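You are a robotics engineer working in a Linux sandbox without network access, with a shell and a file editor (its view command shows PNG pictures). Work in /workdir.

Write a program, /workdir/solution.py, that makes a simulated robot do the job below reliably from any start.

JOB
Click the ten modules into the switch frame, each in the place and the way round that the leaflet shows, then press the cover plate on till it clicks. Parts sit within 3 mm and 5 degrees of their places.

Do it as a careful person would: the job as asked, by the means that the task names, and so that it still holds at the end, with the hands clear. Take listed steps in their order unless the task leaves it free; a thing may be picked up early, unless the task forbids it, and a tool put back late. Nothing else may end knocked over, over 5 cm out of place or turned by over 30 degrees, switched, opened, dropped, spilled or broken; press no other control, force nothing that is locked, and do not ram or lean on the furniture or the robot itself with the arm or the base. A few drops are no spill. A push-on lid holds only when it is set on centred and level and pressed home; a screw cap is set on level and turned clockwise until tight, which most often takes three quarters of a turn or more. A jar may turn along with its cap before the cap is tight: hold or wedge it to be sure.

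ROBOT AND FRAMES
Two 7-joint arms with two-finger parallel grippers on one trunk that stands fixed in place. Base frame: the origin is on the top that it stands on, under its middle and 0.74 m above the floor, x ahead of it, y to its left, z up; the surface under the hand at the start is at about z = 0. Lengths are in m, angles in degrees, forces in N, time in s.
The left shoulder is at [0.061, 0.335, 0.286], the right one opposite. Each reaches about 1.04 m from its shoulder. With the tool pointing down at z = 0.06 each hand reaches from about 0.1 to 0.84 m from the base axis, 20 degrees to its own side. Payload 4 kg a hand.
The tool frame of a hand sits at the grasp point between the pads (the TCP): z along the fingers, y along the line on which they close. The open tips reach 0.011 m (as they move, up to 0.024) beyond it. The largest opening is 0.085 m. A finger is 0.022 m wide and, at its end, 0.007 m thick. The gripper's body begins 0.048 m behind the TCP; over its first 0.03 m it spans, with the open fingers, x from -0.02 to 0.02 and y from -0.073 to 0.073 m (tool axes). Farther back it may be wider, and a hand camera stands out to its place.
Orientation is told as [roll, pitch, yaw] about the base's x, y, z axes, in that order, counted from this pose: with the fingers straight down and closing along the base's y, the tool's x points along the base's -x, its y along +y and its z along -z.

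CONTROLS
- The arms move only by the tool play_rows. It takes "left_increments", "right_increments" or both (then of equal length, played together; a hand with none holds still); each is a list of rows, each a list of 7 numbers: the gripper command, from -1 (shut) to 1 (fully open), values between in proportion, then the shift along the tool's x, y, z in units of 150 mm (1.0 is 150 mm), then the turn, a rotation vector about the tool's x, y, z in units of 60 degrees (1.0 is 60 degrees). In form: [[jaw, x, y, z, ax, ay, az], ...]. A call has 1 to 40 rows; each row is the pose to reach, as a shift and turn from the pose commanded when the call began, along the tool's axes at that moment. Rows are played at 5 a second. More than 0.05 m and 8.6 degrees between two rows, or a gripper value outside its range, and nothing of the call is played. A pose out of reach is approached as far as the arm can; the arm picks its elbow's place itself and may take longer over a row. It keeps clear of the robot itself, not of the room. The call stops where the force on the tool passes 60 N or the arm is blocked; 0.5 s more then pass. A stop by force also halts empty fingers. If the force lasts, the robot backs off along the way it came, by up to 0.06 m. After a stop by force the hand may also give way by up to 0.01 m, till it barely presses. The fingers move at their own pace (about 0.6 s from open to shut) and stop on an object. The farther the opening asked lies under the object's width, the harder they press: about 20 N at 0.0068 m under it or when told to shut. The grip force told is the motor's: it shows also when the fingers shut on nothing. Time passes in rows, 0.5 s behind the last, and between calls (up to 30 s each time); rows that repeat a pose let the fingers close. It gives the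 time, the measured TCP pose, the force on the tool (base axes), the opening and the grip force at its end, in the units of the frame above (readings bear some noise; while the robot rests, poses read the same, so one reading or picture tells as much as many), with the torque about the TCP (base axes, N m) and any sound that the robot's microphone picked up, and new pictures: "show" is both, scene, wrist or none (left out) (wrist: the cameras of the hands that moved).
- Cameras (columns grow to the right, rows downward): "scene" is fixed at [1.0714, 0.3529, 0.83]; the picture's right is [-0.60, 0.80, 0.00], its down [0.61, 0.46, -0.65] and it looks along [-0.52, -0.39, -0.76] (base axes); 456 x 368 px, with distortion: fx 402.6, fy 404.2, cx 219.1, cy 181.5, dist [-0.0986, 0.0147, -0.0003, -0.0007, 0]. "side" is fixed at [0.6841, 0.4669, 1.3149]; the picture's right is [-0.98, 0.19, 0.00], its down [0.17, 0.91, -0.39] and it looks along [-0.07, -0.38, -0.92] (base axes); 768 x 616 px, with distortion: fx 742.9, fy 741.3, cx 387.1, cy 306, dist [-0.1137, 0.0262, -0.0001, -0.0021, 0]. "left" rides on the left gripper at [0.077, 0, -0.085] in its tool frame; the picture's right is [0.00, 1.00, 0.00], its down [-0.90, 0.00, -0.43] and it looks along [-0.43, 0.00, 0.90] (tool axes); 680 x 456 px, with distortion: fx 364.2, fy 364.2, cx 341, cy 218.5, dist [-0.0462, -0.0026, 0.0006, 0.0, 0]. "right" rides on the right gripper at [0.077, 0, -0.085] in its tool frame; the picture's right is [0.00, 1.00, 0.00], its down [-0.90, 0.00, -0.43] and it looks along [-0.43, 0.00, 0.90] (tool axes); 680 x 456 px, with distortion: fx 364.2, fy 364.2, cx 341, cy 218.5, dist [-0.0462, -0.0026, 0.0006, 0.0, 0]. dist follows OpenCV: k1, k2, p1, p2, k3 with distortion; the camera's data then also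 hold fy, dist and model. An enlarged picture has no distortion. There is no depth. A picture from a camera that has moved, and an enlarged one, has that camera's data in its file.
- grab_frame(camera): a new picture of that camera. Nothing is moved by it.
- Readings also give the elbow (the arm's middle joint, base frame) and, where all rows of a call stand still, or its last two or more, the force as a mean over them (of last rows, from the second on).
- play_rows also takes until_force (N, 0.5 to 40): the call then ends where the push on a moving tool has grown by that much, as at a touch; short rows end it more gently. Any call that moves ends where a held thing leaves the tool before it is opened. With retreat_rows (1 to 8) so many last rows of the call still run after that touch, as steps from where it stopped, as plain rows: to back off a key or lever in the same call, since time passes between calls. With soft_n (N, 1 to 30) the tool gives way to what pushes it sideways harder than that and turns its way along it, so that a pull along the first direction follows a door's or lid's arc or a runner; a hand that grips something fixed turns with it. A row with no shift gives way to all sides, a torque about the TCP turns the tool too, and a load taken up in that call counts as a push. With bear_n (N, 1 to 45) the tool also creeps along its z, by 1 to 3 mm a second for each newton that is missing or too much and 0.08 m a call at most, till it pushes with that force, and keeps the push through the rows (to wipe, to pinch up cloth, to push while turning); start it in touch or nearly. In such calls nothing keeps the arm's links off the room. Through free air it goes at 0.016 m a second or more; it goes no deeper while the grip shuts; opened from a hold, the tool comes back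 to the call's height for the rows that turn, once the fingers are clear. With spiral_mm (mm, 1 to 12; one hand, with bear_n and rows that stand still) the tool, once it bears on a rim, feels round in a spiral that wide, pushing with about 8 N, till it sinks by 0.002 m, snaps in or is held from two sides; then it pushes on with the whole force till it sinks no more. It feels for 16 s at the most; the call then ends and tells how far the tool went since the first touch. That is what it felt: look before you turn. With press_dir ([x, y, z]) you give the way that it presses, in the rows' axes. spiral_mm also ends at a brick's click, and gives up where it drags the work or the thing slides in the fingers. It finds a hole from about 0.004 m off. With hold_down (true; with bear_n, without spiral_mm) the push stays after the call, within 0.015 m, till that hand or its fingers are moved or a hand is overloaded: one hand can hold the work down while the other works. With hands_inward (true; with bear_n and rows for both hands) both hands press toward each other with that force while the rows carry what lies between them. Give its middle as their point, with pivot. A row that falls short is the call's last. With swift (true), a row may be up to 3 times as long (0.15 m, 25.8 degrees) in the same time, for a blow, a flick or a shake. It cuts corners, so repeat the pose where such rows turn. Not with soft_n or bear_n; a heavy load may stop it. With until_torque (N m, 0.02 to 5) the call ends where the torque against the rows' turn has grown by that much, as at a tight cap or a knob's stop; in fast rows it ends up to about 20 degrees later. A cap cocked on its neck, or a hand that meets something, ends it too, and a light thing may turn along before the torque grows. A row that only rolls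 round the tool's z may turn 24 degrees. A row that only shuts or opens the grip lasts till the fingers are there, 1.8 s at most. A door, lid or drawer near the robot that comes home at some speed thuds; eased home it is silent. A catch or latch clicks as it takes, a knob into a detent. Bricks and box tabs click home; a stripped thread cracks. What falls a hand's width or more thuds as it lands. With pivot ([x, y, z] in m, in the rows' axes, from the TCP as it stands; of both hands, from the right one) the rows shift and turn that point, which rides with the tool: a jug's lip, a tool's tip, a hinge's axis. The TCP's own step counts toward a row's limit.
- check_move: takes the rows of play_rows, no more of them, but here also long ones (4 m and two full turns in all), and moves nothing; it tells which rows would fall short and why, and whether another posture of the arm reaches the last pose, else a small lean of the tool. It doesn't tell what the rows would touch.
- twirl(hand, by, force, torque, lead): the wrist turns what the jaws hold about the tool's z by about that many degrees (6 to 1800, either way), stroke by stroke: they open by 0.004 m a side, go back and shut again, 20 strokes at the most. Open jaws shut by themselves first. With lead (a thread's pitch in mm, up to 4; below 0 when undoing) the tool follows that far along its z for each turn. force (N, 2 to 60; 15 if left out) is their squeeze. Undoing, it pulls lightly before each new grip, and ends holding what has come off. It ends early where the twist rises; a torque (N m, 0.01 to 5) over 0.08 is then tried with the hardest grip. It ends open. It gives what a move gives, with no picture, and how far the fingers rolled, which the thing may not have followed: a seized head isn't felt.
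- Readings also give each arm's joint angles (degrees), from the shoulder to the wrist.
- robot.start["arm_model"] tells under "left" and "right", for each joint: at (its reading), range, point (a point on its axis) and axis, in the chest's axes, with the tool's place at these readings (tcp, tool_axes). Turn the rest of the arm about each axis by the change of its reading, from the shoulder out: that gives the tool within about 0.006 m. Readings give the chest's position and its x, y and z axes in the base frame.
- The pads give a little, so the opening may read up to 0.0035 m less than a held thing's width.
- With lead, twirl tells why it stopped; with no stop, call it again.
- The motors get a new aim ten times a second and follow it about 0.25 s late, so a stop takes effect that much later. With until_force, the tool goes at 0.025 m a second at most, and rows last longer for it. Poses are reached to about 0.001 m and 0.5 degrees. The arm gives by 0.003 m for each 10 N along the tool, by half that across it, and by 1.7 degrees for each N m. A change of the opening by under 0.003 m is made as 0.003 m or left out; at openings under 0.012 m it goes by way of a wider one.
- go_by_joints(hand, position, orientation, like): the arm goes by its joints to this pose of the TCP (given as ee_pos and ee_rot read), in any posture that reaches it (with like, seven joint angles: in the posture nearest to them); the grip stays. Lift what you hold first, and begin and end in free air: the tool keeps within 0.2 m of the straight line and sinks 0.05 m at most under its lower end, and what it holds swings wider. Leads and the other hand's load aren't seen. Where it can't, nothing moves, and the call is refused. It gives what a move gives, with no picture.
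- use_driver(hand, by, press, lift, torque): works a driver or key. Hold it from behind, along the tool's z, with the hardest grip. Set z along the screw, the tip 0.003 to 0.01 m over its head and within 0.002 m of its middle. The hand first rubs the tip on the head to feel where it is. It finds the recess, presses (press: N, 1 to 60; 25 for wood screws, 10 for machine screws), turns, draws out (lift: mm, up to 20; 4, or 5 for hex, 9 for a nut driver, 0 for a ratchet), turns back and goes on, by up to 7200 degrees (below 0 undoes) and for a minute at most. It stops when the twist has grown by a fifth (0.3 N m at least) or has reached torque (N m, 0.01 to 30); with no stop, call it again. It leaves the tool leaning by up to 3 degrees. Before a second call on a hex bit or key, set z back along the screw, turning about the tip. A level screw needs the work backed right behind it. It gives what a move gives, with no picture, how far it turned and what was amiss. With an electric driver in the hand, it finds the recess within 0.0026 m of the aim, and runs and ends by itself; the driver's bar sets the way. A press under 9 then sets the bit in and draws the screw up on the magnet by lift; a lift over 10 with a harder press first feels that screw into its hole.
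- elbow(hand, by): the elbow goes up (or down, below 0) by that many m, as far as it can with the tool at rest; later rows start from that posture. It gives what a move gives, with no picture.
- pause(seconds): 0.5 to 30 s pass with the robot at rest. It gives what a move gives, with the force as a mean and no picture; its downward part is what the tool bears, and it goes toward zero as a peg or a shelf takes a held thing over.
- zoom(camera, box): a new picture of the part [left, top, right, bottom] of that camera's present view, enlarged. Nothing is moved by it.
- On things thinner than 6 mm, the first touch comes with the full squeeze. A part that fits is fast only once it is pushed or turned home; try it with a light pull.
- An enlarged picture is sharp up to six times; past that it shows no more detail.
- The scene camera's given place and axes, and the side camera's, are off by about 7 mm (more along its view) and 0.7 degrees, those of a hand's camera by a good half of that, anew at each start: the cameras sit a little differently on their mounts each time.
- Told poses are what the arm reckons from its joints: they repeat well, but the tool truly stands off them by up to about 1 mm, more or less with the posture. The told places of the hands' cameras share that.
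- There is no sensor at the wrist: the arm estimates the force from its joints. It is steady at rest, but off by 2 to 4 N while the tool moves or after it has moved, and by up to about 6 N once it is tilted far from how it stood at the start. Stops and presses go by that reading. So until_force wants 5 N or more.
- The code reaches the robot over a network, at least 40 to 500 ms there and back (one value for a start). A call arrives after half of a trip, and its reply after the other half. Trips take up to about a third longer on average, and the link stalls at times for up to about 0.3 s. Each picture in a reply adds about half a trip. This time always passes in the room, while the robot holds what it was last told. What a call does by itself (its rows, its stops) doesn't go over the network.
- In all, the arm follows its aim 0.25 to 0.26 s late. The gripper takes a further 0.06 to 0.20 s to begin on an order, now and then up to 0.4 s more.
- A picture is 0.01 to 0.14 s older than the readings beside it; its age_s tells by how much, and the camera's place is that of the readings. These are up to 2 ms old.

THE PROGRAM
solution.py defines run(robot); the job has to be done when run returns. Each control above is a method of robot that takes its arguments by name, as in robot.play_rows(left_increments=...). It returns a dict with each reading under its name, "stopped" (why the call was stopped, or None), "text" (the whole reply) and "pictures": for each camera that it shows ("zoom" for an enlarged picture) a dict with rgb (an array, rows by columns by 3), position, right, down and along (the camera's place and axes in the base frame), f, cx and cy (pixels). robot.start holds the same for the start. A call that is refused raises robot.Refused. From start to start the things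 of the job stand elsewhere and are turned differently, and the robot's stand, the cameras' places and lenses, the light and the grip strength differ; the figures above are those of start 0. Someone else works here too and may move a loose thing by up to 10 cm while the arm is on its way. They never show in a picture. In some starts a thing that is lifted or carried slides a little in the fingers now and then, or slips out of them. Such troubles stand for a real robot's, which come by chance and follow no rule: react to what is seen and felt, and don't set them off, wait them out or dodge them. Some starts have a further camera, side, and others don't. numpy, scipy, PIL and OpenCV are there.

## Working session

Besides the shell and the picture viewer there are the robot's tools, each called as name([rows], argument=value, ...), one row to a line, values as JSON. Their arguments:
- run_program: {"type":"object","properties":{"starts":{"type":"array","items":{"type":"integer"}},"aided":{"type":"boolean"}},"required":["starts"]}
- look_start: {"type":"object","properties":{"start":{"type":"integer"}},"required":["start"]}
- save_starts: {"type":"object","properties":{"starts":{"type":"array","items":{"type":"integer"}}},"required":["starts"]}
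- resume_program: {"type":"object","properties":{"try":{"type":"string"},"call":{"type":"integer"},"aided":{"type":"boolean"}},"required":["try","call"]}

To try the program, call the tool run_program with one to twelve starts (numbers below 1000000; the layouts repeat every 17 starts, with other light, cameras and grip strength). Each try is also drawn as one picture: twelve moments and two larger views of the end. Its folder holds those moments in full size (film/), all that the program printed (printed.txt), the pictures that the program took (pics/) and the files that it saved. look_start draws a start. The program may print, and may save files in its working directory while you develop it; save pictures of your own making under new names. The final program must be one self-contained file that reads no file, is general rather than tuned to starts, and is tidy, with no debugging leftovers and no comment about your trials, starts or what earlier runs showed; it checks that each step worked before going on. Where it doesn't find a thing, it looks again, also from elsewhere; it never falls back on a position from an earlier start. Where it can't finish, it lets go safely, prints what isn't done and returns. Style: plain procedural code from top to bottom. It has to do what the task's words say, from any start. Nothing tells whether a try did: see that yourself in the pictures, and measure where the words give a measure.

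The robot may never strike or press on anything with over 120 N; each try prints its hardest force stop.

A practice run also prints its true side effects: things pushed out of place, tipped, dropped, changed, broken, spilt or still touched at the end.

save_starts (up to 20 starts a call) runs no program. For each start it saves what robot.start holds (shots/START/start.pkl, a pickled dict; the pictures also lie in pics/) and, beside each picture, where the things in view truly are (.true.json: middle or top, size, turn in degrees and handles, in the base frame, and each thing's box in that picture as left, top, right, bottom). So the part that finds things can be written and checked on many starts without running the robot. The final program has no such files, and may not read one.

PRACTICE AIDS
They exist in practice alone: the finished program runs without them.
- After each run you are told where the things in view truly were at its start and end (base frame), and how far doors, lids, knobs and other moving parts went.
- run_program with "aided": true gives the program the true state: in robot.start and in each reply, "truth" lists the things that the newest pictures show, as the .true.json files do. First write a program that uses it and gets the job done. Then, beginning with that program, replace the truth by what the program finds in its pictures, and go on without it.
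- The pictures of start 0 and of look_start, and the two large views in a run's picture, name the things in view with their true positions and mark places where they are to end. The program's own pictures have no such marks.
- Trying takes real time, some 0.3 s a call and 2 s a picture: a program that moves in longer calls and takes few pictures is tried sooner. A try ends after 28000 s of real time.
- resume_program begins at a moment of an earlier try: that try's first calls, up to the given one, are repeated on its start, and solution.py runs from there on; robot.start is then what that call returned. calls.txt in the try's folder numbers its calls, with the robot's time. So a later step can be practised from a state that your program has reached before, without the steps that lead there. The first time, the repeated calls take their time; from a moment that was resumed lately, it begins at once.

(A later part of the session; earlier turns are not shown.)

```bash
cd /workdir && for d in runs/027_* runs/029_* runs/021_*; do echo "== $d"; grep -E "\] (flat|cal) " $d/log.txt | head -12 | sed -E 's/\[[0-9]+ [0-9]+s\] //' | awk '{ if ($1=="flat") printf "%s,%s,%s,%s|%s  ", $3,$4,$5,$7,$9; else print "\n   " $0 }'; done | cut -c1-260; cat runs/029_start31337/pics/022_zoom.json; cat src/30_arm.py | head -150
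```

```text
== runs/027_start102
(621.1,24.1,45.2,0.5|0.89  (620.1,23.7,45.6,0.5|0.99  (623.0,22.6,45.9,0.4|0.97  (621.2,20.7,45.4,0.6|0.98  (619.7,20.6,45.4,0.5|0.99  
   cal left (620.5 22.2 48.4 | 0.1 0.0) [-0.93  0.02 -3.08] [-0.15 -0.17  0.37]
(617.8,23.7,50.7,0.1|0.96  (620.9,21.0,51.0,0.1|1.0  (617.5,20.8,49.9,0.0|0.99  (621.6,23.5,51.0,0.1|0.98  (621.7,22.4,51.0,0.1|0.99  
   cal right (620.0 22.4 48.4 | -0.0 0.0) [-0.67  0.29  2.93] [-0.04 -0.13  0.08]
== runs/027_start1029
(622.7,19.1,49.0,-0.1|0.97  (623.7,22.1,48.9,-0.1|0.99  (619.2,19.0,50.0,-0.2|1.0  (616.4,22.3,49.4,-0.1|1.0  (618.2,25.5,48.9,-0.1|0.99  
   cal left (619.9 22.2 48.4 | 0.0 0.0) [ 2.28 -1.25 -0.2 ] [ 0.15  0.21 -0.04]
(617.5,17.0,50.4,-0.1|0.92  (623.6,24.6,51.8,-0.1|0.99  (619.9,16.4,50.0,-0.2|1.0  (617.2,25.1,51.8,-0.1|1.0  (620.6,26.6,51.7,-0.0|0.99  
   cal right (620.0 22.0 48.4 | -0.2 0.0) [2.8 0.2 4. ] [-0.34  0.13  0.15]
== runs/027_start1132
(621.4,22.9,47.1,0.5|0.91  (620.4,23.5,47.0,0.6|0.98  (622.2,22.3,47.9,0.4|0.96  (620.7,20.2,47.2,0.6|0.96  (619.1,21.1,46.6,0.6|0.99  
   cal left (620.5 21.9 48.4 | 0.2 0.0) [-1.58 -0.87 -1.9 ] [-0.11  0.08  0.39]
(625.6,25.0,49.7,0.1|0.98  (614.5,21.0,47.7,0.1|1.0  (620.6,26.8,50.5,0.0|1.0  (622.0,16.6,48.1,0.1|1.0  (617.3,17.0,47.7,0.1|0.99  
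   cal right (620.1 21.9 48.4 | -0.1 0.0) [-2.1  -2.51 -2.03] [ 0.46 -0.15  0.14]
== runs/027_start1235
(619.0,22.3,49.1,-0.5|0.96  (618.9,21.3,48.7,-0.4|0.99  (619.1,23.5,48.2,-0.5|0.99  (621.4,22.5,48.8,-0.4|1.0  (620.3,20.7,48.8,-0.4|0.99  
   cal left (620.0 21.9 48.4 | -0.1 0.0) [-2.21  1.59  0.99] [ 0.18  0.34 -0.19]
(616.3,29.8,53.2,0.6|0.97  (618.7,16.7,53.6,0.6|0.97  (613.6,26.3,52.2,0.7|0.99  (626.5,24.0,54.0,0.6|0.99  (626.3,21.8,53.7,0.6|1.0  
   cal right (619.9 22.9 48.4 | 0.1 0.0) [-4.26 -1.33  5.04] [-0.09 -0.56  0.33]
== runs/027_start205
(621.7,23.3,54.5,0.2|0.94  (621.0,23.6,54.8,0.2|0.99  (618.0,26.0,56.4,-0.3|0.77  (621.2,22.3,54.5,0.2|1.0  (618.6,22.6,54.1,0.3|0.99  
   cal left (620.9 22.9 48.4 | -0.2 0.0) [-0.71 -3.53  4.77] [0.07 0.02 0.5 ]
(617.5,21.2,48.2,0.2|0.98  (622.1,23.2,48.3,0.2|1.0  (618.9,19.7,47.0,0.2|1.0  (618.6,25.1,48.3,0.2|1.0  (620.8,25.1,48.2,0.3|0.99  
   cal right (619.4 22.5 48.4 | 0.1 0.0) [1.26 3.7  0.86] [ 0.3  -0.    0.09]
== runs/027_start308
(621.0,21.4,47.9,-0.4|0.97  (618.4,23.1,47.4,-0.3|1.0  (620.8,22.2,48.7,-0.2|1.0  (620.4,20.7,47.8,-0.3|0.97  (618.5,20.7,47.3,-0.3|0.99  
   cal right (619.5 21.9 48.4 | 0.0 0.0) [ 0.19 -1.1  -1.25] [-0.02  0.04 -0.31]
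(617.2,24.5,47.0,0.1|0.98  (616.9,21.4,47.4,0.2|1.0  (619.1,24.9,46.6,0.1|0.98  (624.3,22.4,47.5,0.2|0.97  (621.2,18.1,47.6,0.2|1.0  
   cal left (620.5 21.8 48.4 | 0.0 0.0) [-2.62  1.15  0.27] [-0.37 -0.04  0.15]
== runs/027_start411
(617.3,24.3,46.6,0.3|0.98  (617.6,20.7,47.0,0.4|1.0  (618.4,24.8,46.2,0.3|0.98  (622.3,24.7,46.8,0.3|0.96  (622.5,20.8,47.2,0.3|1.0  
   cal left (620.0 22.8 48.4 | 0.1 0.0) [-0.24  3.41  0.18] [ 0.04 -0.23  0.17]
(616.1,21.4,48.1,-0.4|0.98  (622.5,17.2,48.5,-0.4|1.0  (617.3,20.4,46.9,-0.4|0.97  (622.5,26.1,49.3,-0.3|1.0  (623.1,26.1,49.3,-0.3|0.99  
   cal right (620.9 22.0 48.4 | 0.1 0.0) [-2.32  2.91  2.13] [-0.23  0.36 -0.33]
== runs/027_start514
(616.1,23.3,45.9,-0.2|0.98  (619.2,20.8,47.0,-0.0|0.99  (618.1,23.9,45.7,-0.4|1.0  (620.2,26.2,46.4,-0.2|0.98  (622.6,23.3,46.9,0.0|1.0  
   cal left (619.7 24.0 48.4 | -0.2 0.0) [-0.13  0.9  -0.48] [-0.55  0.19  0.25]
(618.7,26.2,51.5,0.1|0.92  (615.6,22.9,52.0,0.1|1.0  (615.0,24.4,54.6,-0.3|0.83  (624.8,18.9,51.1,0.1|0.99  (623.1,17.5,51.1,0.2|0.99  
   cal right (620.3 21.8 48.3 | -0.3 0.0) [-4.85 -2.39  2.01] [0.36 0.14 0.48]
== runs/027_start617
(615.6,24.9,48.8,-0.3|0.96  (616.1,19.8,48.8,-0.2|1.0  (617.8,27.1,47.0,-0.2|0.99  (624.8,25.6,48.5,-0.3|1.0  (624.1,19.6,49.4,-0.3|0.99  
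   cal left (620.4 22.8 48.4 | -0.2 0.0) [-1.45  4.24  2.64] [ 0.12 -0.22 -0.22]
(623.2,25.7,37.9,0.0|0.83  (616.4,19.9,35.0,0.2|0.99  (622.2,31.0,39.1,0.0|1.0  (622.9,19.5,35.1,0.2|0.99  (618.9,18.3,35.4,0.2|1.0  
   cal right (619.6 22.2 48.4 | -0.3 0.0) [ -3.26   2.97 -13.02] [ 0.2  -0.07  0.42]
== runs/027_start720
(618.8,24.6,52.4,0.4|0.97  (620.5,20.6,51.9,0.6|0.99  (616.4,21.1,51.6,0.6|0.98  (620.5,25.2,52.3,0.5|0.94  (622.2,22.0,51.8,0.5|0.99  
   cal right (620.4 22.3 48.4 | 0.1 0.0) [-0.37  1.07  4.22] [ 0.27 -0.3   0.32]
(614.8,20.2,48.8,-0.4|1.0  (618.6,18.0,49.8,-0.3|1.0  (614.8,20.3,47.9,-0.6|0.99  (619.4,26.0,48.7,-0.4|1.0  (622.7,22.5,49.6,-0.4|1.0  
   cal left (618.8 22.2 48.4 | -0.8 0.0) [2.7  1.65 2.45] [-0.24 -0.16  0.33]
== runs/027_start823
(622.3,19.0,38.0,-0.3|0.98  (623.4,20.7,37.4,-0.3|1.0  (619.4,18.0,40.0,0.9|0.74  (618.6,21.6,37.6,-0.3|0.95  (622.1,23.1,37.5,-0.3|0.98  
   cal left (620.9 21.2 48.4 | 0.0 0.0) [ 2.37  5.66 -9.42] [ 0.18  0.02 -0.36]
(616.3,15.9,45.1,-0.4|0.98  (625.3,19.9,46.1,-0.4|0.99  (619.2,17.8,44.6,-0.4|1.0  (615.1,23.6,46.2,-0.4|0.97  (621.2,26.9,46.5,-0.2|0.97  
   cal right (620.1 21.7 48.4 | 0.3 0.0) [-0.07  2.8  -0.19] [-0.49  0.83 -0.21]
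== runs/027_start926
(615.0,21.8,46.6,-0.1|0.98  (618.8,17.5,46.7,-0.1|1.0  (616.4,24.2,45.0,-0.2|0.99  (622.4,27.5,46.9,-0.1|1.0  (625.7,24.5,47.4,-0.1|1.0  
   cal left (620.6 22.6 48.4 | 0.1 0.0) [0.72 4.66 1.2 ] [-0.17  0.06 -0.22]
(622.1,23.3,45.0,-0.3|0.98  (619.6,24.7,45.2,-0.3|0.99  (623.1,22.8,46.2,-0.2|1.0  (619.0,20.4,44.9,-0.2|1.0  (617.5,21.3,44.7,-0.3|1.0  
   cal right (619.7 21.9 48.4 | 0.0 0.0) [ 0.22 -1.11 -4.11] [-0.15  0.21 -0.23]
== runs/029_start1338
(617.3,18.4,54.5,-0.1|0.95  (621.5,17.6,54.8,0.0|0.99  (614.3,21.7,53.0,-0.2|0.96  (618.5,26.5,54.5,-0.1|0.94  (622.3,24.8,54.8,-0.0|0.99  
   cal left (619.9 22.1 48.4 | 0.1 0.0) [ 2.4  -0.21  6.75] [ 0.13  0.23 -0.08]
(620.8,22.5,49.4,-0.1|0.95  (620.1,21.5,48.8,-0.1|1.0  (619.7,21.6,48.5,-0.2|0.96  (620.7,22.3,48.4,-0.1|0.99  (620.9,21.9,48.6,-0.0|0.97  
   cal right (620.3 21.9 48.4 | -0.2 0.0) [-0.08  2.36  0.68] [ 0.54 -0.08  0.14]
== runs/029_start1441
(417.9,18.7,50.6,0.1|0.98  (419.7,18.6,50.3,0.1|1.0  (416.7,20.3,50.3,-0.0|0.99  (418.2,26.4,50.2,0.0|0.98  (421.9,25.5,50.5,0.1|1.0  
   cal left (419.6 22.7 48.4 | 0.3 0.0) [ 2.3  -0.35  2.35] [-0.2   0.29 -0.08]
(422.5,23.6,46.0,0.8|0.94  (421.0,25.1,46.1,0.8|0.99  (423.1,23.9,46.2,0.8|0.99  (419.6,19.4,46.4,0.8|0.99  (417.4,21.5,45.8,0.8|0.99  
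   cal right (420.1 22.2 48.4 | 0.3 0.0) [ 3.61 -0.2  -2.75] [ 0.03 -0.32  0.45]
== runs/029_start1544
(619.2,19.6,48.2,0.1|0.94  (621.2,20.2,48.5,0.1|0.99  (618.1,20.6,48.3,-0.1|0.99  (618.4,24.2,48.5,0.1|1.0  (621.0,24.1,48.5,0.1|0.96  
   cal left (619.8 22.2 48.4 | 0.1 0.0) [1.58 0.41 0.5 ] [-0.1   0.12  0.06]
(619.9,19.7,49.7,0.3|0.93  (621.7,20.1,49.5,0.3|0.98  (619.1,19.8,48.6,0.1|1.0  (620.3,24.1,50.0,0.3|0.99  (621.6,23.6,50.0,0.3|0.99  
   cal right (620.4 22.0 48.4 | 0.1 0.0) [-0.09  1.59  2.16] [0.06 0.1  0.25]
== runs/029_start1647
(622.8,19.8,43.8,-0.0|0.98  (622.9,23.9,43.7,0.0|0.99  (621.8,18.2,45.4,-0.2|1.0  (615.4,20.7,44.0,0.0|1.0  (617.5,25.0,43.3,0.1|0.99  
   cal left (619.2 22.3 48.4 | -0.0 0.0) [ 1.04 -0.51 -5.59] [-0.08  0.31  0.23]
(625.7,26.9,40.1,0.4|0.97  (618.3,20.2,38.8,0.5|0.97  (621.9,29.0,41.1,0.4|1.0  (624.0,21.1,38.7,0.5|0.98  (621.1,19.1,38.5,0.5|1.0  
   cal right (620.8 22.7 48.3 | -0.1 0.0) [-1.79  5.3  -9.35] [ 0.77 -0.39  0.4 ]
== runs/029_start1750
(358.2,238.1,49.4,44.7|1.0  (356.6,245.5,50.6,44.7|1.0  (356.9,240.4,51.6,44.5|0.99  (347.1,239.7,50.8,44.7|0.99  (347.2,244.3,50.6,44.6|0.99  
   cal left (352.3 241.7 48.4 | 45.0 0.0) [ 0.84 -4.47 -0.69] [ 0.19  0.53 -0.08]
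(356.6,234.9,48.9,44.9|0.98  (355.7,247.0,48.5,44.9|1.0  (358.8,239.4,49.0,44.9|0.99  (352.6,233.9,49.2,44.8|0.98  (344.7,240.4,48.9,44.9|0.97  
   cal right (351.9 240.8 48.4 | 45.0 0.0) [ 6.22 -0.33  0.67] [-0.08  0.22 -0.07]
== runs/029_start20011
(622.1,18.9,50.2,-0.3|0.98  (623.4,21.7,50.1,-0.3|0.99  (618.5,19.0,50.8,-0.4|0.99  (617.4,22.9,50.2,-0.3|0.96  (618.3,24.5,49.5,-0.2|1.0  
   cal left (620.2 21.9 48.4 | -0.3 0.0) [ 2.51 -1.12  0.96] [0.16 0.11 0.08]
(617.6,23.9,51.0,-0.1|0.98  (619.9,18.4,51.0,-0.1|1.0  (615.7,21.2,49.4,0.2|1.0  (620.0,24.5,50.7,-0.1|0.99  (622.3,20.5,50.9,-0.1|0.99  
   cal right (619.4 20.9 48.3 | -0.1 0.0) [-1.38  1.81  3.06] [ 0.28 -0.27 -0.01]
== runs/029_start31337
(617.6,22.6,47.3,-0.2|0.94  (617.1,21.3,48.2,-0.1|1.0  (619.4,23.4,48.1,-0.2|0.96  (620.9,21.3,47.9,-0.1|0.95  (619.6,19.5,48.2,-0.1|0.94  
   cal left (619.1 21.4 48.4 | -0.1 0.0) [-2.37 -0.47 -0.01] [-0.32  0.14 -0.04]
(612.9,22.5,55.8,0.1|0.93  (603.5,21.1,57.2,0.2|0.75  (612.6,16.5,53.9,0.1|0.98  (617.6,29.0,55.5,0.2|0.96  (623.7,25.6,57.3,0.2|0.98  
   cal right (617.3 23.6 48.4 | 0.8 0.0) [-4.47 -0.09  9.96] [ 0.07  0.66 -0.33]
== runs/029_start40404
(612.2,19.6,48.7,-0.0|0.95  (626.3,17.6,49.3,-0.1|0.98  (617.0,15.0,46.8,-0.0|0.96  (613.8,26.4,49.3,0.0|0.98  (621.6,28.8,50.4,0.1|0.98  
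   cal right (620.0 21.9 48.4 | -0.2 0.0) [2.46 4.27 4.27] [-0.3   0.09  0.29]
(620.5,20.3,44.1,-0.0|0.96  (621.8,23.0,45.0,0.0|0.99  (622.0,20.4,45.6,-0.0|0.99  (616.6,21.3,44.9,0.0|0.99  (618.2,24.0,44.5,0.0|1.0  
   cal left (619.0 22.2 48.3 | 0.3 0.0) [ 0.98 -1.38 -4.46] [-0.33  0.12 -0.23]
== runs/029_start55555
(352.7,244.9,48.3,44.5|0.99  (351.5,244.8,48.0,44.5|0.97  (352.5,244.6,48.8,44.5|0.97  (353.1,240.6,48.5,44.5|1.0  (351.0,239.9,48.5,44.5|1.0  
   cal left (351.9 242.3 48.4 | 44.6 0.0) [-2.65  0.74 -0.43] [ 0.39  0.11 -0.07]
(349.1,239.2,53.7,44.8|0.94  (359.2,238.0,51.5,44.8|0.99  (352.5,234.8,51.1,44.9|0.93  (343.7,241.2,54.7,44.8|0.84  (353.4,245.1,55.4,44.7|0.99  
   cal right (353.5 242.4 48.3 | 44.9 0.0) [0.54 3.93 7.69] [ 0.37 -0.14 -0.23]
== runs/029_start60606
(617.8,24.8,45.6,0.1|0.93  (615.8,21.4,46.4,0.2|1.0  (619.3,24.4,45.8,0.2|0.96  (621.0,22.1,46.6,0.2|0.95  (619.0,18.9,46.2,0.1|1.0  
   cal left (618.5 21.8 48.4 | 0.1 0.0) [-1.52  2.27 -0.99] [-0.03 -0.2   0.01]
(618.1,21.4,48.2,-0.3|0.94  (619.2,20.2,48.5,-0.3|1.0  (617.8,22.2,47.9,-0.2|0.99  (621.1,23.2,49.0,-0.3|0.95  (621.3,22.6,49.1,-0.3|0.96  
   cal right (619.8 21.8 48.4 | -0.2 0.0) [-1.09  1.29  0.83] [ 0.05 -0.03 -0.08]
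== runs/029_start70707
(615.9,19.9,41.3,0.0|0.99  (618.4,17.2,41.5,0.1|1.0  (615.6,20.7,41.8,0.2|0.78  (621.2,24.9,42.0,0.1|0.98  (624.9,20.0,42.7,0.1|0.99  
   cal left (619.9 20.8 48.4 | -0.1 0.0) [ 0.54  5.7  -3.7 ] [-0.24  0.01  0.26]
(624.3,26.8,43.1,0.3|0.93  (615.6,19.9,42.4,0.3|0.99  (622.7,28.2,44.6,0.3|0.98  (623.9,17.4,42.3,0.3|1.0  (623.1,17.0,42.1,0.3|0.98  
   cal right (620.5 21.4 48.3 | -0.0 0.0) [-2.46 -0.89 -6.96] [ 0.06 -0.34  0.24]
== runs/029_start80808
(617.0,23.8,50.2,-0.1|0.97  (616.7,21.0,50.0,-0.1|0.99  (618.0,25.2,49.0,-0.0|0.98  (623.5,23.9,50.2,-0.0|1.0  (622.3,18.9,50.7,-0.1|0.98  
   cal left (620.3 21.7 48.4 | -0.1 0.0) [-1.49  1.95  3.2 ] [ 0.02 -0.09 -0.05]
(616.5,22.9,42.7,-0.1|0.93  (616.6,20.9,42.6,-0.2|0.97  (618.9,25.5,42.5,-0.1|0.99  (623.6,23.8,43.1,-0.1|0.96  (623.7,21.8,42.7,-0.1|0.98  
   cal right (619.9 22.1 48.4 | -0.2 0.0) [-3.16  5.08 -4.35] [ 0.27 -0.04 -0.  ]
== runs/021_start43
(618.6,25.2,42.3,-0.1|0.99  (617.0,23.5,43.0,-0.1|1.0  (621.8,24.8,43.1,-0.2|0.98  (622.2,22.5,42.8,-0.0|0.98  (621.8,20.7,43.3,-0.0|0.99  
   cal left (619.6 23.0 48.4 | -0.2 0.0) [-3.29  2.62 -4.34] [-0.22  0.15  0.15]
(622.2,22.9,47.6,0.1|0.94  (621.4,22.7,47.5,-0.0|0.99  (621.5,21.1,47.7,0.0|0.99  (619.3,21.6,47.2,0.1|0.93  (619.0,23.1,47.3,0.1|0.97  
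   cal right (620.4 22.0 48.4 | -0.1 0.0) [ 1.53  2.29 -0.84] [ 0.51 -0.08  0.22]
== runs/021_start44
(616.5,21.8,46.4,0.1|0.98  (618.3,19.2,46.4,0.1|1.0  (618.5,23.5,46.2,0.1|1.0  (622.2,24.8,46.5,0.2|1.0  (623.6,20.9,47.2,0.1|0.99  
   cal left (620.4 21.9 48.4 | 0.3 0.0) [-0.22  2.18  0.01] [-0.36 -0.03 -0.23]
(621.9,23.3,44.4,-0.4|0.96  (620.0,21.7,43.5,-0.4|0.97  (621.1,24.6,44.7,-0.4|1.0  (621.1,22.6,44.0,-0.4|0.97  (620.8,21.9,43.7,-0.4|0.99  
   cal right (620.4 22.5 48.4 | -0.2 0.0) [-0.85  2.89 -4.11] [ 0.31  0.03 -0.14]
== runs/021_start45
(618.9,24.1,49.2,0.3|0.99  (619.4,20.1,49.1,0.4|1.0  (617.3,22.8,48.6,0.5|1.0  (620.7,24.4,49.3,0.3|0.97  (621.3,21.0,49.1,0.4|0.99  
   cal right (619.5 22.1 48.4 | 0.2 0.0) [-1.78  1.32  1.23] [ 0.16 -0.05  0.15]
(618.2,18.0,53.5,0.2|0.96  (622.6,18.1,53.2,0.2|1.0  (614.0,22.5,55.1,-0.1|0.8  (617.7,26.4,53.6,0.2|0.96  (620.7,26.4,53.7,0.2|0.97  
   cal left (620.7 22.3 48.4 | -0.0 0.0) [ 3.7  -2.12  5.21] [-0.27  0.06  0.31]
== runs/021_start47
(418.2,17.8,54.5,0.1|0.99  (421.0,16.8,54.2,0.1|0.99  (415.4,20.5,52.9,-0.0|0.98  (422.5,28.0,54.1,0.1|1.0  (424.3,25.3,54.5,0.1|0.99  
   cal left (421.5 21.6 48.4 | -0.1 0.0) [4.06 0.25 6.63] [-0.13 -0.05  0.2 ]
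(422.8,25.0,42.4,0.1|1.0  (418.9,27.1,43.4,0.0|1.0  (422.9,26.8,42.6,-0.2|0.99  (420.0,18.8,42.5,0.0|0.97  (416.3,21.9,42.0,0.1|0.97  
   cal right (419.4 23.1 48.4 | -0.1 0.0) [ 1.82 -1.6  -6.57] [-0.39  0.12  0.19]
== runs/021_start49
(616.0,26.3,52.2,0.3|0.98  (615.5,20.9,52.9,0.4|1.0  (616.1,29.2,52.0,-0.1|0.91  (624.2,24.5,52.7,0.4|0.98  (621.1,18.7,53.0,0.3|1.0  
   cal left (619.8 22.7 48.4 | -0.2 0.0) [-2.01  0.68  5.37] [-0.05 -0.32  0.39]
(618.2,19.3,50.1,-0.1|0.95  (623.6,22.3,50.6,-0.1|1.0  (620.0,18.3,49.5,-0.0|0.94  (617.0,24.4,50.7,-0.1|0.97  (617.3,24.7,50.7,-0.1|0.97  
   cal right (619.8 22.4 48.4 | -0.0 0.0) [3.81 0.17 2.68] [-0.13 -0.15 -0.18]
== runs/021_start51
(626.5,20.9,42.6,-0.1|0.95  (624.5,25.3,42.9,-0.0|0.99  (626.1,15.2,45.0,0.2|0.99  (614.8,16.5,42.8,-0.0|0.98  (615.1,23.5,41.1,-0.2|1.0  
   cal left (619.8 20.9 48.4 | -0.2 0.0) [ 3.13 -2.26 -8.05] [ 0.03 -0.27 -0.08]
(621.1,19.7,45.1,-0.1|0.92  (621.3,21.4,45.3,-0.1|0.91  (621.2,21.5,45.4,-0.3|0.98  (619.9,22.8,45.9,-0.0|0.98  (620.4,22.9,45.8,-0.0|0.99  
   cal right (620.3 21.5 48.3 | -0.1 0.0) [-0.55  0.04 -2.34] [-0.43  0.31  0.12]
== runs/021_start53
(617.5,19.1,46.3,0.1|0.97  (619.7,18.2,46.6,0.1|0.99  (617.5,21.8,45.4,-0.2|0.96  (620.6,24.8,46.7,0.1|0.95  (623.3,22.2,47.2,0.2|0.94  
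   cal left (620.0 21.6 48.4 | 0.1 0.0) [-0.42  3.68  0.11] [0.03 0.35 0.22]
(620.6,17.0,46.9,-0.7|0.95  (619.9,25.3,46.4,-0.5|1.0  (623.5,21.4,46.8,-0.8|0.99  (616.1,21.5,46.7,-0.5|0.93  (616.9,24.3,46.5,-0.5|0.99  
   cal right (619.6 21.7 48.4 | -0.2 0.0) [ 1.01 -1.02 -2.4 ] [-0.21  0.61 -0.14]
== runs/021_start65
(620.6,22.7,47.7,-0.6|0.96  (620.0,22.8,48.5,-0.6|0.99  (620.6,22.7,47.7,-0.5|0.96  (619.5,20.7,47.9,-0.7|0.95  (619.0,22.2,47.9,-0.6|0.95  
   cal left (619.7 22.5 48.3 | -0.4 0.0) [-0.5  -0.09 -0.78] [ 0.06  0.09 -0.25]
(621.9,19.8,52.1,0.4|0.95  (621.4,21.4,52.4,0.3|1.0  (619.0,19.0,51.2,0.1|1.0  (616.7,21.5,52.1,0.5|0.95  (617.1,23.5,52.3,0.6|0.94  
   cal right (618.7 21.7 48.4 | 0.3 0.0) [-0.45 -0.97  3.51] [0.05 0.6  0.38]
== runs/021_start67
(356.1,239.7,49.4,45.0|0.96  (356.7,242.4,49.0,45.0|0.96  (355.4,239.5,49.9,44.9|0.97  (346.8,242.2,49.6,45.1|0.96  (348.2,245.7,50.0,45.0|0.99  
   cal left (351.7 242.5 48.4 | 44.8 0.0) [ 4.28 -1.19 -0.04] [ 0.4  -0.07  0.2 ]
(349.0,241.2,51.2,44.4|0.98  (353.3,239.8,50.6,44.4|1.0  (349.5,239.9,50.3,44.4|1.0  (348.5,243.2,50.0,44.3|0.97  (353.5,244.0,51.8,44.6|0.97  
   cal right (351.8 242.7 48.4 | 44.7 0.0) [-2.48 -0.05  3.51] [-0.2   0.28 -0.19]
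== runs/021_start84
(352.5,248.3,43.2,45.3|0.99  (350.4,247.9,42.8,45.4|0.98  (355.0,248.4,44.1,45.2|0.97  (355.7,236.9,43.3,45.3|0.96  (350.6,236.1,43.6,45.3|0.99  
   cal left (352.6 242.3 48.4 | 45.0 0.0) [-5.41  0.   -5.84] [ 0.07 -0.05  0.39]
(354.0,247.8,41.4,44.8|0.94  (344.9,243.2,42.9,44.9|0.99  (351.8,249.2,43.9,44.9|1.0  (358.1,245.4,43.1,44.8|0.93  (355.7,239.3,39.5,44.6|0.99  
   cal right (352.2 241.1 48.3 | 44.6 0.0) [-1.11 -1.41 -8.8 ] [-0.05 -0.41 -0.06]
{"position": [0.4727, -0.0374, 0.3714], "right": [-0.3738, 0.9275, -0.0031], "down": [0.776, 0.3146, 0.5466], "along": [0.5081, 0.202, -0.8374], "f": 667.7, "cx": 339.0, "cy": 312.2, "age_s": 0.042}

# ---------------------------------------------------------------- the arms and what they must not touch

def read_arm(model, chest):
    """Shoulder, link lengths and joint senses, found by turning all joints of the model back to zero."""
    points, axes = np.array(model["point"] + [model["tcp"]]), np.array(model["axis"])
    tool_axes = np.array(model["tool_axes"]).T
    for i, angle in enumerate(model["at"]):
        back = turn(axes[i], -angle)
        points[i + 1:] = (points[i + 1:] - points[i]) @ back.T + points[i]
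        axes[i + 1:] = axes[i + 1:] @ back.T
        tool_axes = back @ tool_axes
    points += chest
    limits = np.array(model["range"])
    limits[2], limits[5, 0] = (-110, 110), 3  # the shoulder is never turned over, and the wrist is bent one way only
    return SimpleNamespace(shoulder=np.append(points[0, :2], points[1, 2]), lengths=np.diff(points[1::2, 2]),
                           senses=axes.round().sum(1), tool_axes=tool_axes.round(), limits=limits)


def forward(hand, postures):
    """Elbows, wrists and tool poses for rows of joint angles."""
    arm = world.arms[hand]
    angles = np.atleast_2d(postures) * arm.senses
    upper = Rotation.from_euler("ZYZ", angles[:, :3], degrees=True).as_matrix()
    lower = upper @ Rotation.from_rotvec(angles[:, 3:4] * Y, degrees=True).as_matrix()
    last = lower @ Rotation.from_euler("ZYZ", angles[:, 4:], degrees=True).as_matrix()
    elbows = arm.shoulder + arm.lengths[0] * upper[:, :, 2]
    wrists = elbows + arm.lengths[1] * lower[:, :, 2]
    tools = np.tile(np.eye(4), (len(angles), 1, 1))
    tools[:, :3, :3], tools[:, :3, 3] = last @ arm.tool_axes, wrists + arm.lengths[2] * last[:, :, 2]
    return elbows, wrists, tools


def ball_joint_angles(axes):
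    """Both sets of z-y-z angles that give these axes."""
    angles = np.degrees([np.arctan2(axes[:, 1, 2], axes[:, 0, 2]), np.arccos(np.clip(axes[:, 2, 2], -1, 1)),
                         np.arctan2(axes[:, 2, 1], -axes[:, 2, 0])]).T
    return angles, angles * [1, -1, 1] + [180, 0, 180]


def backward(hand, T):
    """Rows of joint angles that put the tool at T, with the elbow at various places."""
    arm = world.arms[hand]
    upper_arm, forearm, hand_length = arm.lengths
    span = T[:3, 3] - hand_length * T[:3, 2] - arm.shoulder
    length = np.linalg.norm(span)
    if not 0.25 < length < upper_arm + forearm - 0.008:
        return np.zeros((0, 7))
    along = span / length
    across = np.cross(along, Z) / np.linalg.norm(along[:2])
    foot = (upper_arm ** 2 + length ** 2 - forearm ** 2) / (2 * length)
    swivel = np.radians(np.arange(-65, 66, 10))[:, None]
    elbows = foot * along + np.sqrt(upper_arm ** 2 - foot ** 2) * (
        np.cos(swivel) * np.cross(across, along) + np.sin(swivel) * across)
    upper, lower = elbows / upper_arm, (span - elbows) / forearm
    hinge = np.cross(upper, lower)
    hinge /= np.linalg.norm(hinge, axis=1, keepdims=True)
    bend = np.degrees(np.arccos(np.sum(upper * lower, 1, keepdims=True)))
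    shoulders = ball_joint_angles(np.stack([np.cross(hinge, upper), hinge, upper], 2))
    wrists = ball_joint_angles(np.stack([np.cross(hinge, lower), hinge, lower], 1) @ T[:3, :3] @ arm.tool_axes.T)
    postures = (np.vstack([np.hstack([a, bend, b]) for a in shoulders for b in wrists]) * arm.senses + 180) % 360 - 180
    return postures[within_limits(hand, postures)]


def within_limits(hand, postures):
    low, high = world.arms[hand].limits.T
    return np.all((postures > low + 7) & (postures < high - 7), -1)


def tip_depth(gap):
    """How far the fingertips reach beyond the TCP at this opening."""
    return (np.sqrt(57 ** 2 - (gap / MM / 2 - 6.1) ** 2) - 32.8) * MM


def hand_balls(gap):
    """The hand as balls in the tool frame: rows of x, y, z and radius."""
    half, tip = gap / MM / 2, tip_depth(gap) / MM
    finger = [(x, half + 3.5, tip - z, 3.5) for x in (-7.5, 0, 7.5) for z in (3.5, 10, 17, 24, 31)]
    finger += [(x, half + y, tip, 0) for x in (-11, 11) for y in (0, 7)] + [(x, half + 13, tip - 6, 0) for x in (-8, 8)]
    finger += [(x, half + 8, tip - z, 5.5) for x in (-3.5, 3.5) for z in (11, 20, 29, 38)]
    finger += [(0, half + 16, tip - 55, 19), (0, 34 + 0.6 * half, tip / 2 - 65, 18), (0, 52 + half / 5, -75, 18)]
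    finger += [(0, 18, -72, 27), (55, 25, -157, 28)]
    body = [(-43, 0, -104, 24), (81, 0, -101, 23)] + [(0, 0, -z, 42) for z in range(120, 310, 30)]
    return np.vstack([finger, np.multiply(finger, [1, -1, 1, 1]), body]) * MM


def point_balls(points):
    return np.c_[points, np.zeros(len(points))]


def placed(T, balls):
    """Balls given in the frame of T, for one pose or a stack of them."""
    middles = balls[:, :3] @ np.swapaxes(T[..., :3, :3], -1, -2) + T[..., None, :3, 3]
    return np.concatenate([middles, np.broadcast_to(balls[:, 3:], middles[..., :1].shape)], -1)


def link_balls(hand, postures, outset=0.6):
    """The upper arm, from this share of its length on, and the forearm as balls; one set for each posture."""
    elbows, wrists, _ = forward(hand, postures)
    shoulder = world.arms[hand].shoulder
    middles = np.concatenate([np.linspace(shoulder + outset * (elbows - shoulder), elbows, 7, axis=1),
                              np.linspace(elbows, wrists, 7, axis=1)], 1)
    return np.concatenate([middles, np.full(middles[..., :1].shape, 0.058)], -1)


def block(T, low, high):
    """An obstacle: the box between two corners in the frame of T, as its pose and half sizes."""
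    return T @ pose(np.add(low, high) / 2), np.subtract(high, low) / 2


def grown(blocks, margin):
    return [(T, half + margin) for T, half in blocks]


def beam(a, b, radius):
    """An obstacle round the line from a to b."""
    return block(pose(a, axes_along(b - a)), (-radius,) * 3, (radius, radius, np.linalg.norm(b - a) + radius))


def part_blocks(part):
    """The part as obstacles: its body, and what stands out of its face."""
    blocks = [block(part.pose, part.shape.corners.min(0), part.shape.corners.max(0))]
    knob = KNOBS.get(part.kind or ("fan regulator" if part.double else "light switch"))
    if knob:
        blocks.append(block(part.pose, np.multiply(knob, (-MM, -MM, 0)), np.multiply(knob, MM)))
    return blocks


def solid_blocks(part):
    """The part as blocks that follow its shape."""
    return [block(part.pose, solid.min(0), solid.max(0)) for solid in part.shape.solids]


def all_part_blocks(spare=None):
    return [each for part in parts() if part is not spare for each in part_blocks(part)]


def stand():
    """The robot's post, mast, head and arm columns, each as its two ends and its radius."""
    lines = [((0, 0, 0), (0, 0, 0.06), 0.05), ((0, 0, 0.1), (-0.17, 0, 0.85), 0.035),
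             ((-0.17, -0.04, 0.9), (-0.17, 0.04, 0.9), 0.07)]
    lines += [(arm.shoulder * [1, 1, 0], arm.shoulder, 0.052) for arm in world.arms.values()]
    return [(np.array(a), np.array(b), radius) for a, b, radius in lines]


def frame_block():
    return block(world.frame, (-0.083, -0.068, -FRAME_HEIGHT), (0.083, 0.068, 0))
```

```bash
cd /workdir && grep -n "find_flat_part" src/*.py && cat dev/ed.py && cat dev/t2.py | head -30; cat src/78_search.py
```

```text
src/62_survey.py:47:def find_flat_part(view, shape, guess, radius):
src/62_survey.py:73:        T = find_flat_part(view, FRAME, guess, 0.04)
src/78_search.py:29:    T = find_flat_part(close_view(hand, guess[:3, 3], 0.14), COVER, guess, 0.04)
def sub(f,a,b):
    f='/workdir/'+f; s=open(f).read(); assert s.count(a)==1,(f,s.count(a),a); open(f,'w').write(s.replace(a,b))
from rp import *
import __main__; __main__.SimpleNamespace=SimpleNamespace
import time
for run,n in (('runs/011_start0',539),('runs/011_start54321',155),('runs/011_start54321',552)):
    C=good(run); state(run,n); world.now=dict(C[n][2])
    print(run,n,[(h,joints(h)) for h in HANDS],world.parked)
    os.system("awk -F'[][ ]' '$2>=%d && $2<=%d' %s/log.txt | cut -c1-170"%(n-1,n+2,run))


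# ---------------------------------------------------------------- looking for parts, wherever they have got to

def views_round(points, radius):
    """For each of these places, which lie close together, enlarged pictures from three sides."""
    views, sides = [], []
    for _ in range(3):
        hand = bring_camera(np.mean(points, 0), 0.2 + radius, leans=(13, 25, 38), wish=lambda along: (
            10 * abs(along[2] + 0.9) + sum(15 * max(0.7 - np.linalg.norm(along - side), 0) for side in sides)))
        views.append([close_view(hand, point, radius) for point in points])
        sides.append(eye(views[-1][0])[:3, 2])
    return list(zip(*views))


def edge_score(views, shape, T, screens):
    """The share of the shape's visible edges that these pictures show."""
    matches = [match_edges(view, shape, T, 0.7 * MM, screens) for view in views]
    visible = sum(match.visible.sum() for match in matches)
    return sum(strengths(match).sum() for match in matches) / max(visible, 80)


def find_cover(views):
    """Looks closely at the cover if these views show it. It may lie askew on something."""
    guess = rough_cover(views)
    if guess is None:
        return
    hand = bring_camera(guess[:3, 3], 0.33, leans=(13, 25, 38, 50))
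    T = find_flat_part(close_view(hand, guess[:3, 3], 0.14), COVER, guess, 0.04)
    if T is None:
        views = views_round([guess[:3, 3]], 0.16)[0]
        slants = range(-24, 25, 8)
        guesses = [(COVER, levelled(guess, height * MM) @ pose(axes=turn(Z, yaw) @ turn(X, roll) @ turn(Y, pitch)))
                   for height, yaw, roll, pitch in grid(range(8, 81, 12), range(-9, 10, 3), slants, slants)]
        poses = [fit(views, COVER, T, leeway((5, 5, 10), (6, 6, 4)), reaches=(7, 5, 4, 3, 2, 1.2, 0.7))[0]
                 for _, T in search(views, guesses, shift_grid(0.05, 3 * MM), 3 * MM)[:20]]
        score, T = max(((edge_score(views, COVER, T, screens_for()), T) for T in poses), key=first)
        if score < 0.7:
            return
    world.cover = make_part(COVER, T if apart(T, world.frame)[1] < 90 else T @ HALF_TURN)
    if not world.battens:
        world.battens = [block(levelled(T, 0), (-0.054, -0.087, 0), (0.054, 0.087, BATTEN_HEIGHT - 2 * MM))]
    note_seat(world.cover, ["front"])


def note_seat(part, slots):
    """Notes it if the part has fallen right into one of these slots."""
    flips = (pose(), HALF_TURN) if part.kind in ("blank", "cover") else [pose()]
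    for slot, flip in product(slots, flips):
        distance, angle = apart(part.pose @ flip, seat(world.frame, slot))
        if distance < 5.5 * MM and angle < 3:
            part.slot, part.pose = slot, seat(world.frame, slot)


def edge_worth(view):
    """How much an edge at each pixel tells of an unknown thing: less where a known thing has one."""
    worth = np.ones(view.open.shape, np.float32)
    frame = frame_shape([module.slot for module in world.modules])
    for shape, T, part in [(frame, world.frame, None)] + [(part.shape, part.pose, part) for part in parts()]:
        match = match_edges(view, shape, T, MM, screens_for(part))
        ends = project(view, apply(T, shape.points[:, None] + np.array([[-3], [3]]) * MM * shape.tangents[:, None]))
        lines = list(ends[match.visible].round().astype(np.int32))
        cv2.polylines(worth, lines, False, 0.4, int(2.4 * MM * match.scale) + 1)
    return worth


def room_round(shape, T):
    """How far a module at T is from all that is known, or (below zero) how deep it is in it."""
    bars = [block(world.frame, ring(-12, *bar)[2], ring(0, *bar)[0]) for bar in FRAME_BARS]
    blocks = room_blocks()[:1] + leaflet_blocks() + bars + [board_block()]
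    blocks += [each for part in parts() for each in solid_blocks(part)]
    points = apply(T, np.vstack([shape.corners, shape.points, shape.middle]))
    return clearance(point_balls(points), stacked(blocks))


def slot_guesses(point):
    """Poses of a module that has fallen straight or cocked into an open slot near the point."""
    seats = [seat(world.frame, slot) for slot in open_slots()]
    ways = [pose(2 * MM * Z)] + [pose(0.035 * Z, turn(axis, 25)) @ pose(-0.023 * Z) for axis in (X, -X, Y, -Y)]
    return [T @ way for T, way in product(seats, ways) if np.linalg.norm((T[:3, 3] - point)[:2]) < 0.04]


def stray_near(views, shape, point):
    """How clearly the views show a module of this shape lying anyhow near the point, and its pose."""
    attitudes = [turn(Z, yaw) @ turn(X, tilt) @ turn(Z, spin)
                 for tilt, yaw in grid(range(0, 181, 15), range(0, 360, 15))
                 for spin in np.linspace(0, 180, 1 + int(11.5 * np.sin(np.radians(tilt))), endpoint=False)]
    guesses = search(views, [(shape, pose(point - axes @ shape.middle, axes)) for axes in attitudes],
                     shift_grid(0.026, 2 * MM, np.arange(-0.044, 0.04, 0.003)), 1.8 * MM, edge_worth)
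    poses, screens, best = [T for _, T in guesses[:40]] + slot_guesses(point), screens_for(), []
    for _ in range(4):
        poses = [fit(views, shape, T, leeway((3, 3, 3), (8, 8, 8)), (3, 2, 1.4, 1, 0.6), screens)[0] for T in poses]
        best += [(edge_score(views, shape, T, screens), T) for T in poses if -3 * MM < room_round(shape, T) < 0.02]
        best = sorted((each for each in best if each[0] > 0.6), key=first)[-3:]
        poses = [nudged(T @ pose(shape.middle), world.random.normal(0, [2 * MM] * 3 + [0.2] * 3)) @ pose(-shape.middle)
                 for _, T in best * 5]
    return best[-1] if best else (0, None)


def note_stray(shape, T, view):
    module = make_part(shape, T)
    note_module(module)
    if module.way == "upright":
        module.kind, module.pose = read_face(view, module) or (None, T)
        note_seat(module, [slot for slot in open_slots() if kind_for(slot) == module.kind])


def find_strays(focus):
    """Looks for the missing modules on and beside all that stands on the bench, first near the focus.

    A doubtful find counts only when there is no better one anywhere.
    """
    foot = block(world.leaflet, (-LEAFLET_WIDTH / 2, -0.01, 0), (LEAFLET_WIDTH / 2, -0.01, 0))
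    things = [board_block(), foot] + world.battens + world.clutter + (solid_blocks(world.cover) if world.cover else [])
    lattice = np.s_[world.random.integers(12)::12, world.random.integers(12)::12]
    points = sorted(cells_at(0.055)[lattice][(cells_in(things, 0.035) & work_area())[lattice]],
                    key=lambda point: np.linalg.norm(point - focus))
    doubtful = []
    while points and missing_shapes():
        near = [point for point in points if np.linalg.norm(point - points[0]) < 0.07]
        points = [point for point in points if np.linalg.norm(point - near[0]) >= 0.07]
        try:
            sights = views_round(near, 0.072)
        except Setback:
            continue
        for point, views in zip(near, sights):
            for shape in missing_shapes():
                score, T = stray_near(views, shape, point)
                if score > 0.82:
                    note_stray(shape, T, views[0])
                elif score > 0.76:
                    doubtful.append((score, shape, T, views[0]))
    for shape in missing_shapes():
        finds = [find for find in doubtful if find[1] is shape]
        if finds:
            note_stray(*max(finds, key=first)[1:])


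def find_parts(focus):
    """Surveys the bench, first round the focus, until the cover and all ten modules are known."""
    examined = []
    for views, seen in survey(focus):
        correct_leaflet(views)
        bare = bench_map(views, 0.012)[0]
        world.bare = np.where(seen, bare, world.bare)
        world.modules = [module for module in world.modules
                         if not (lies_flat(module) and (seen & bare)[cells_near(middle_of(module), 2 * CELL)].all())]
        try:
            if world.cover is None:
                find_cover(views)
            find_modules(views, seen, examined)
        except Setback:
            continue
        if world.cover and not missing_shapes():
            return
    find_strays(focus)
```

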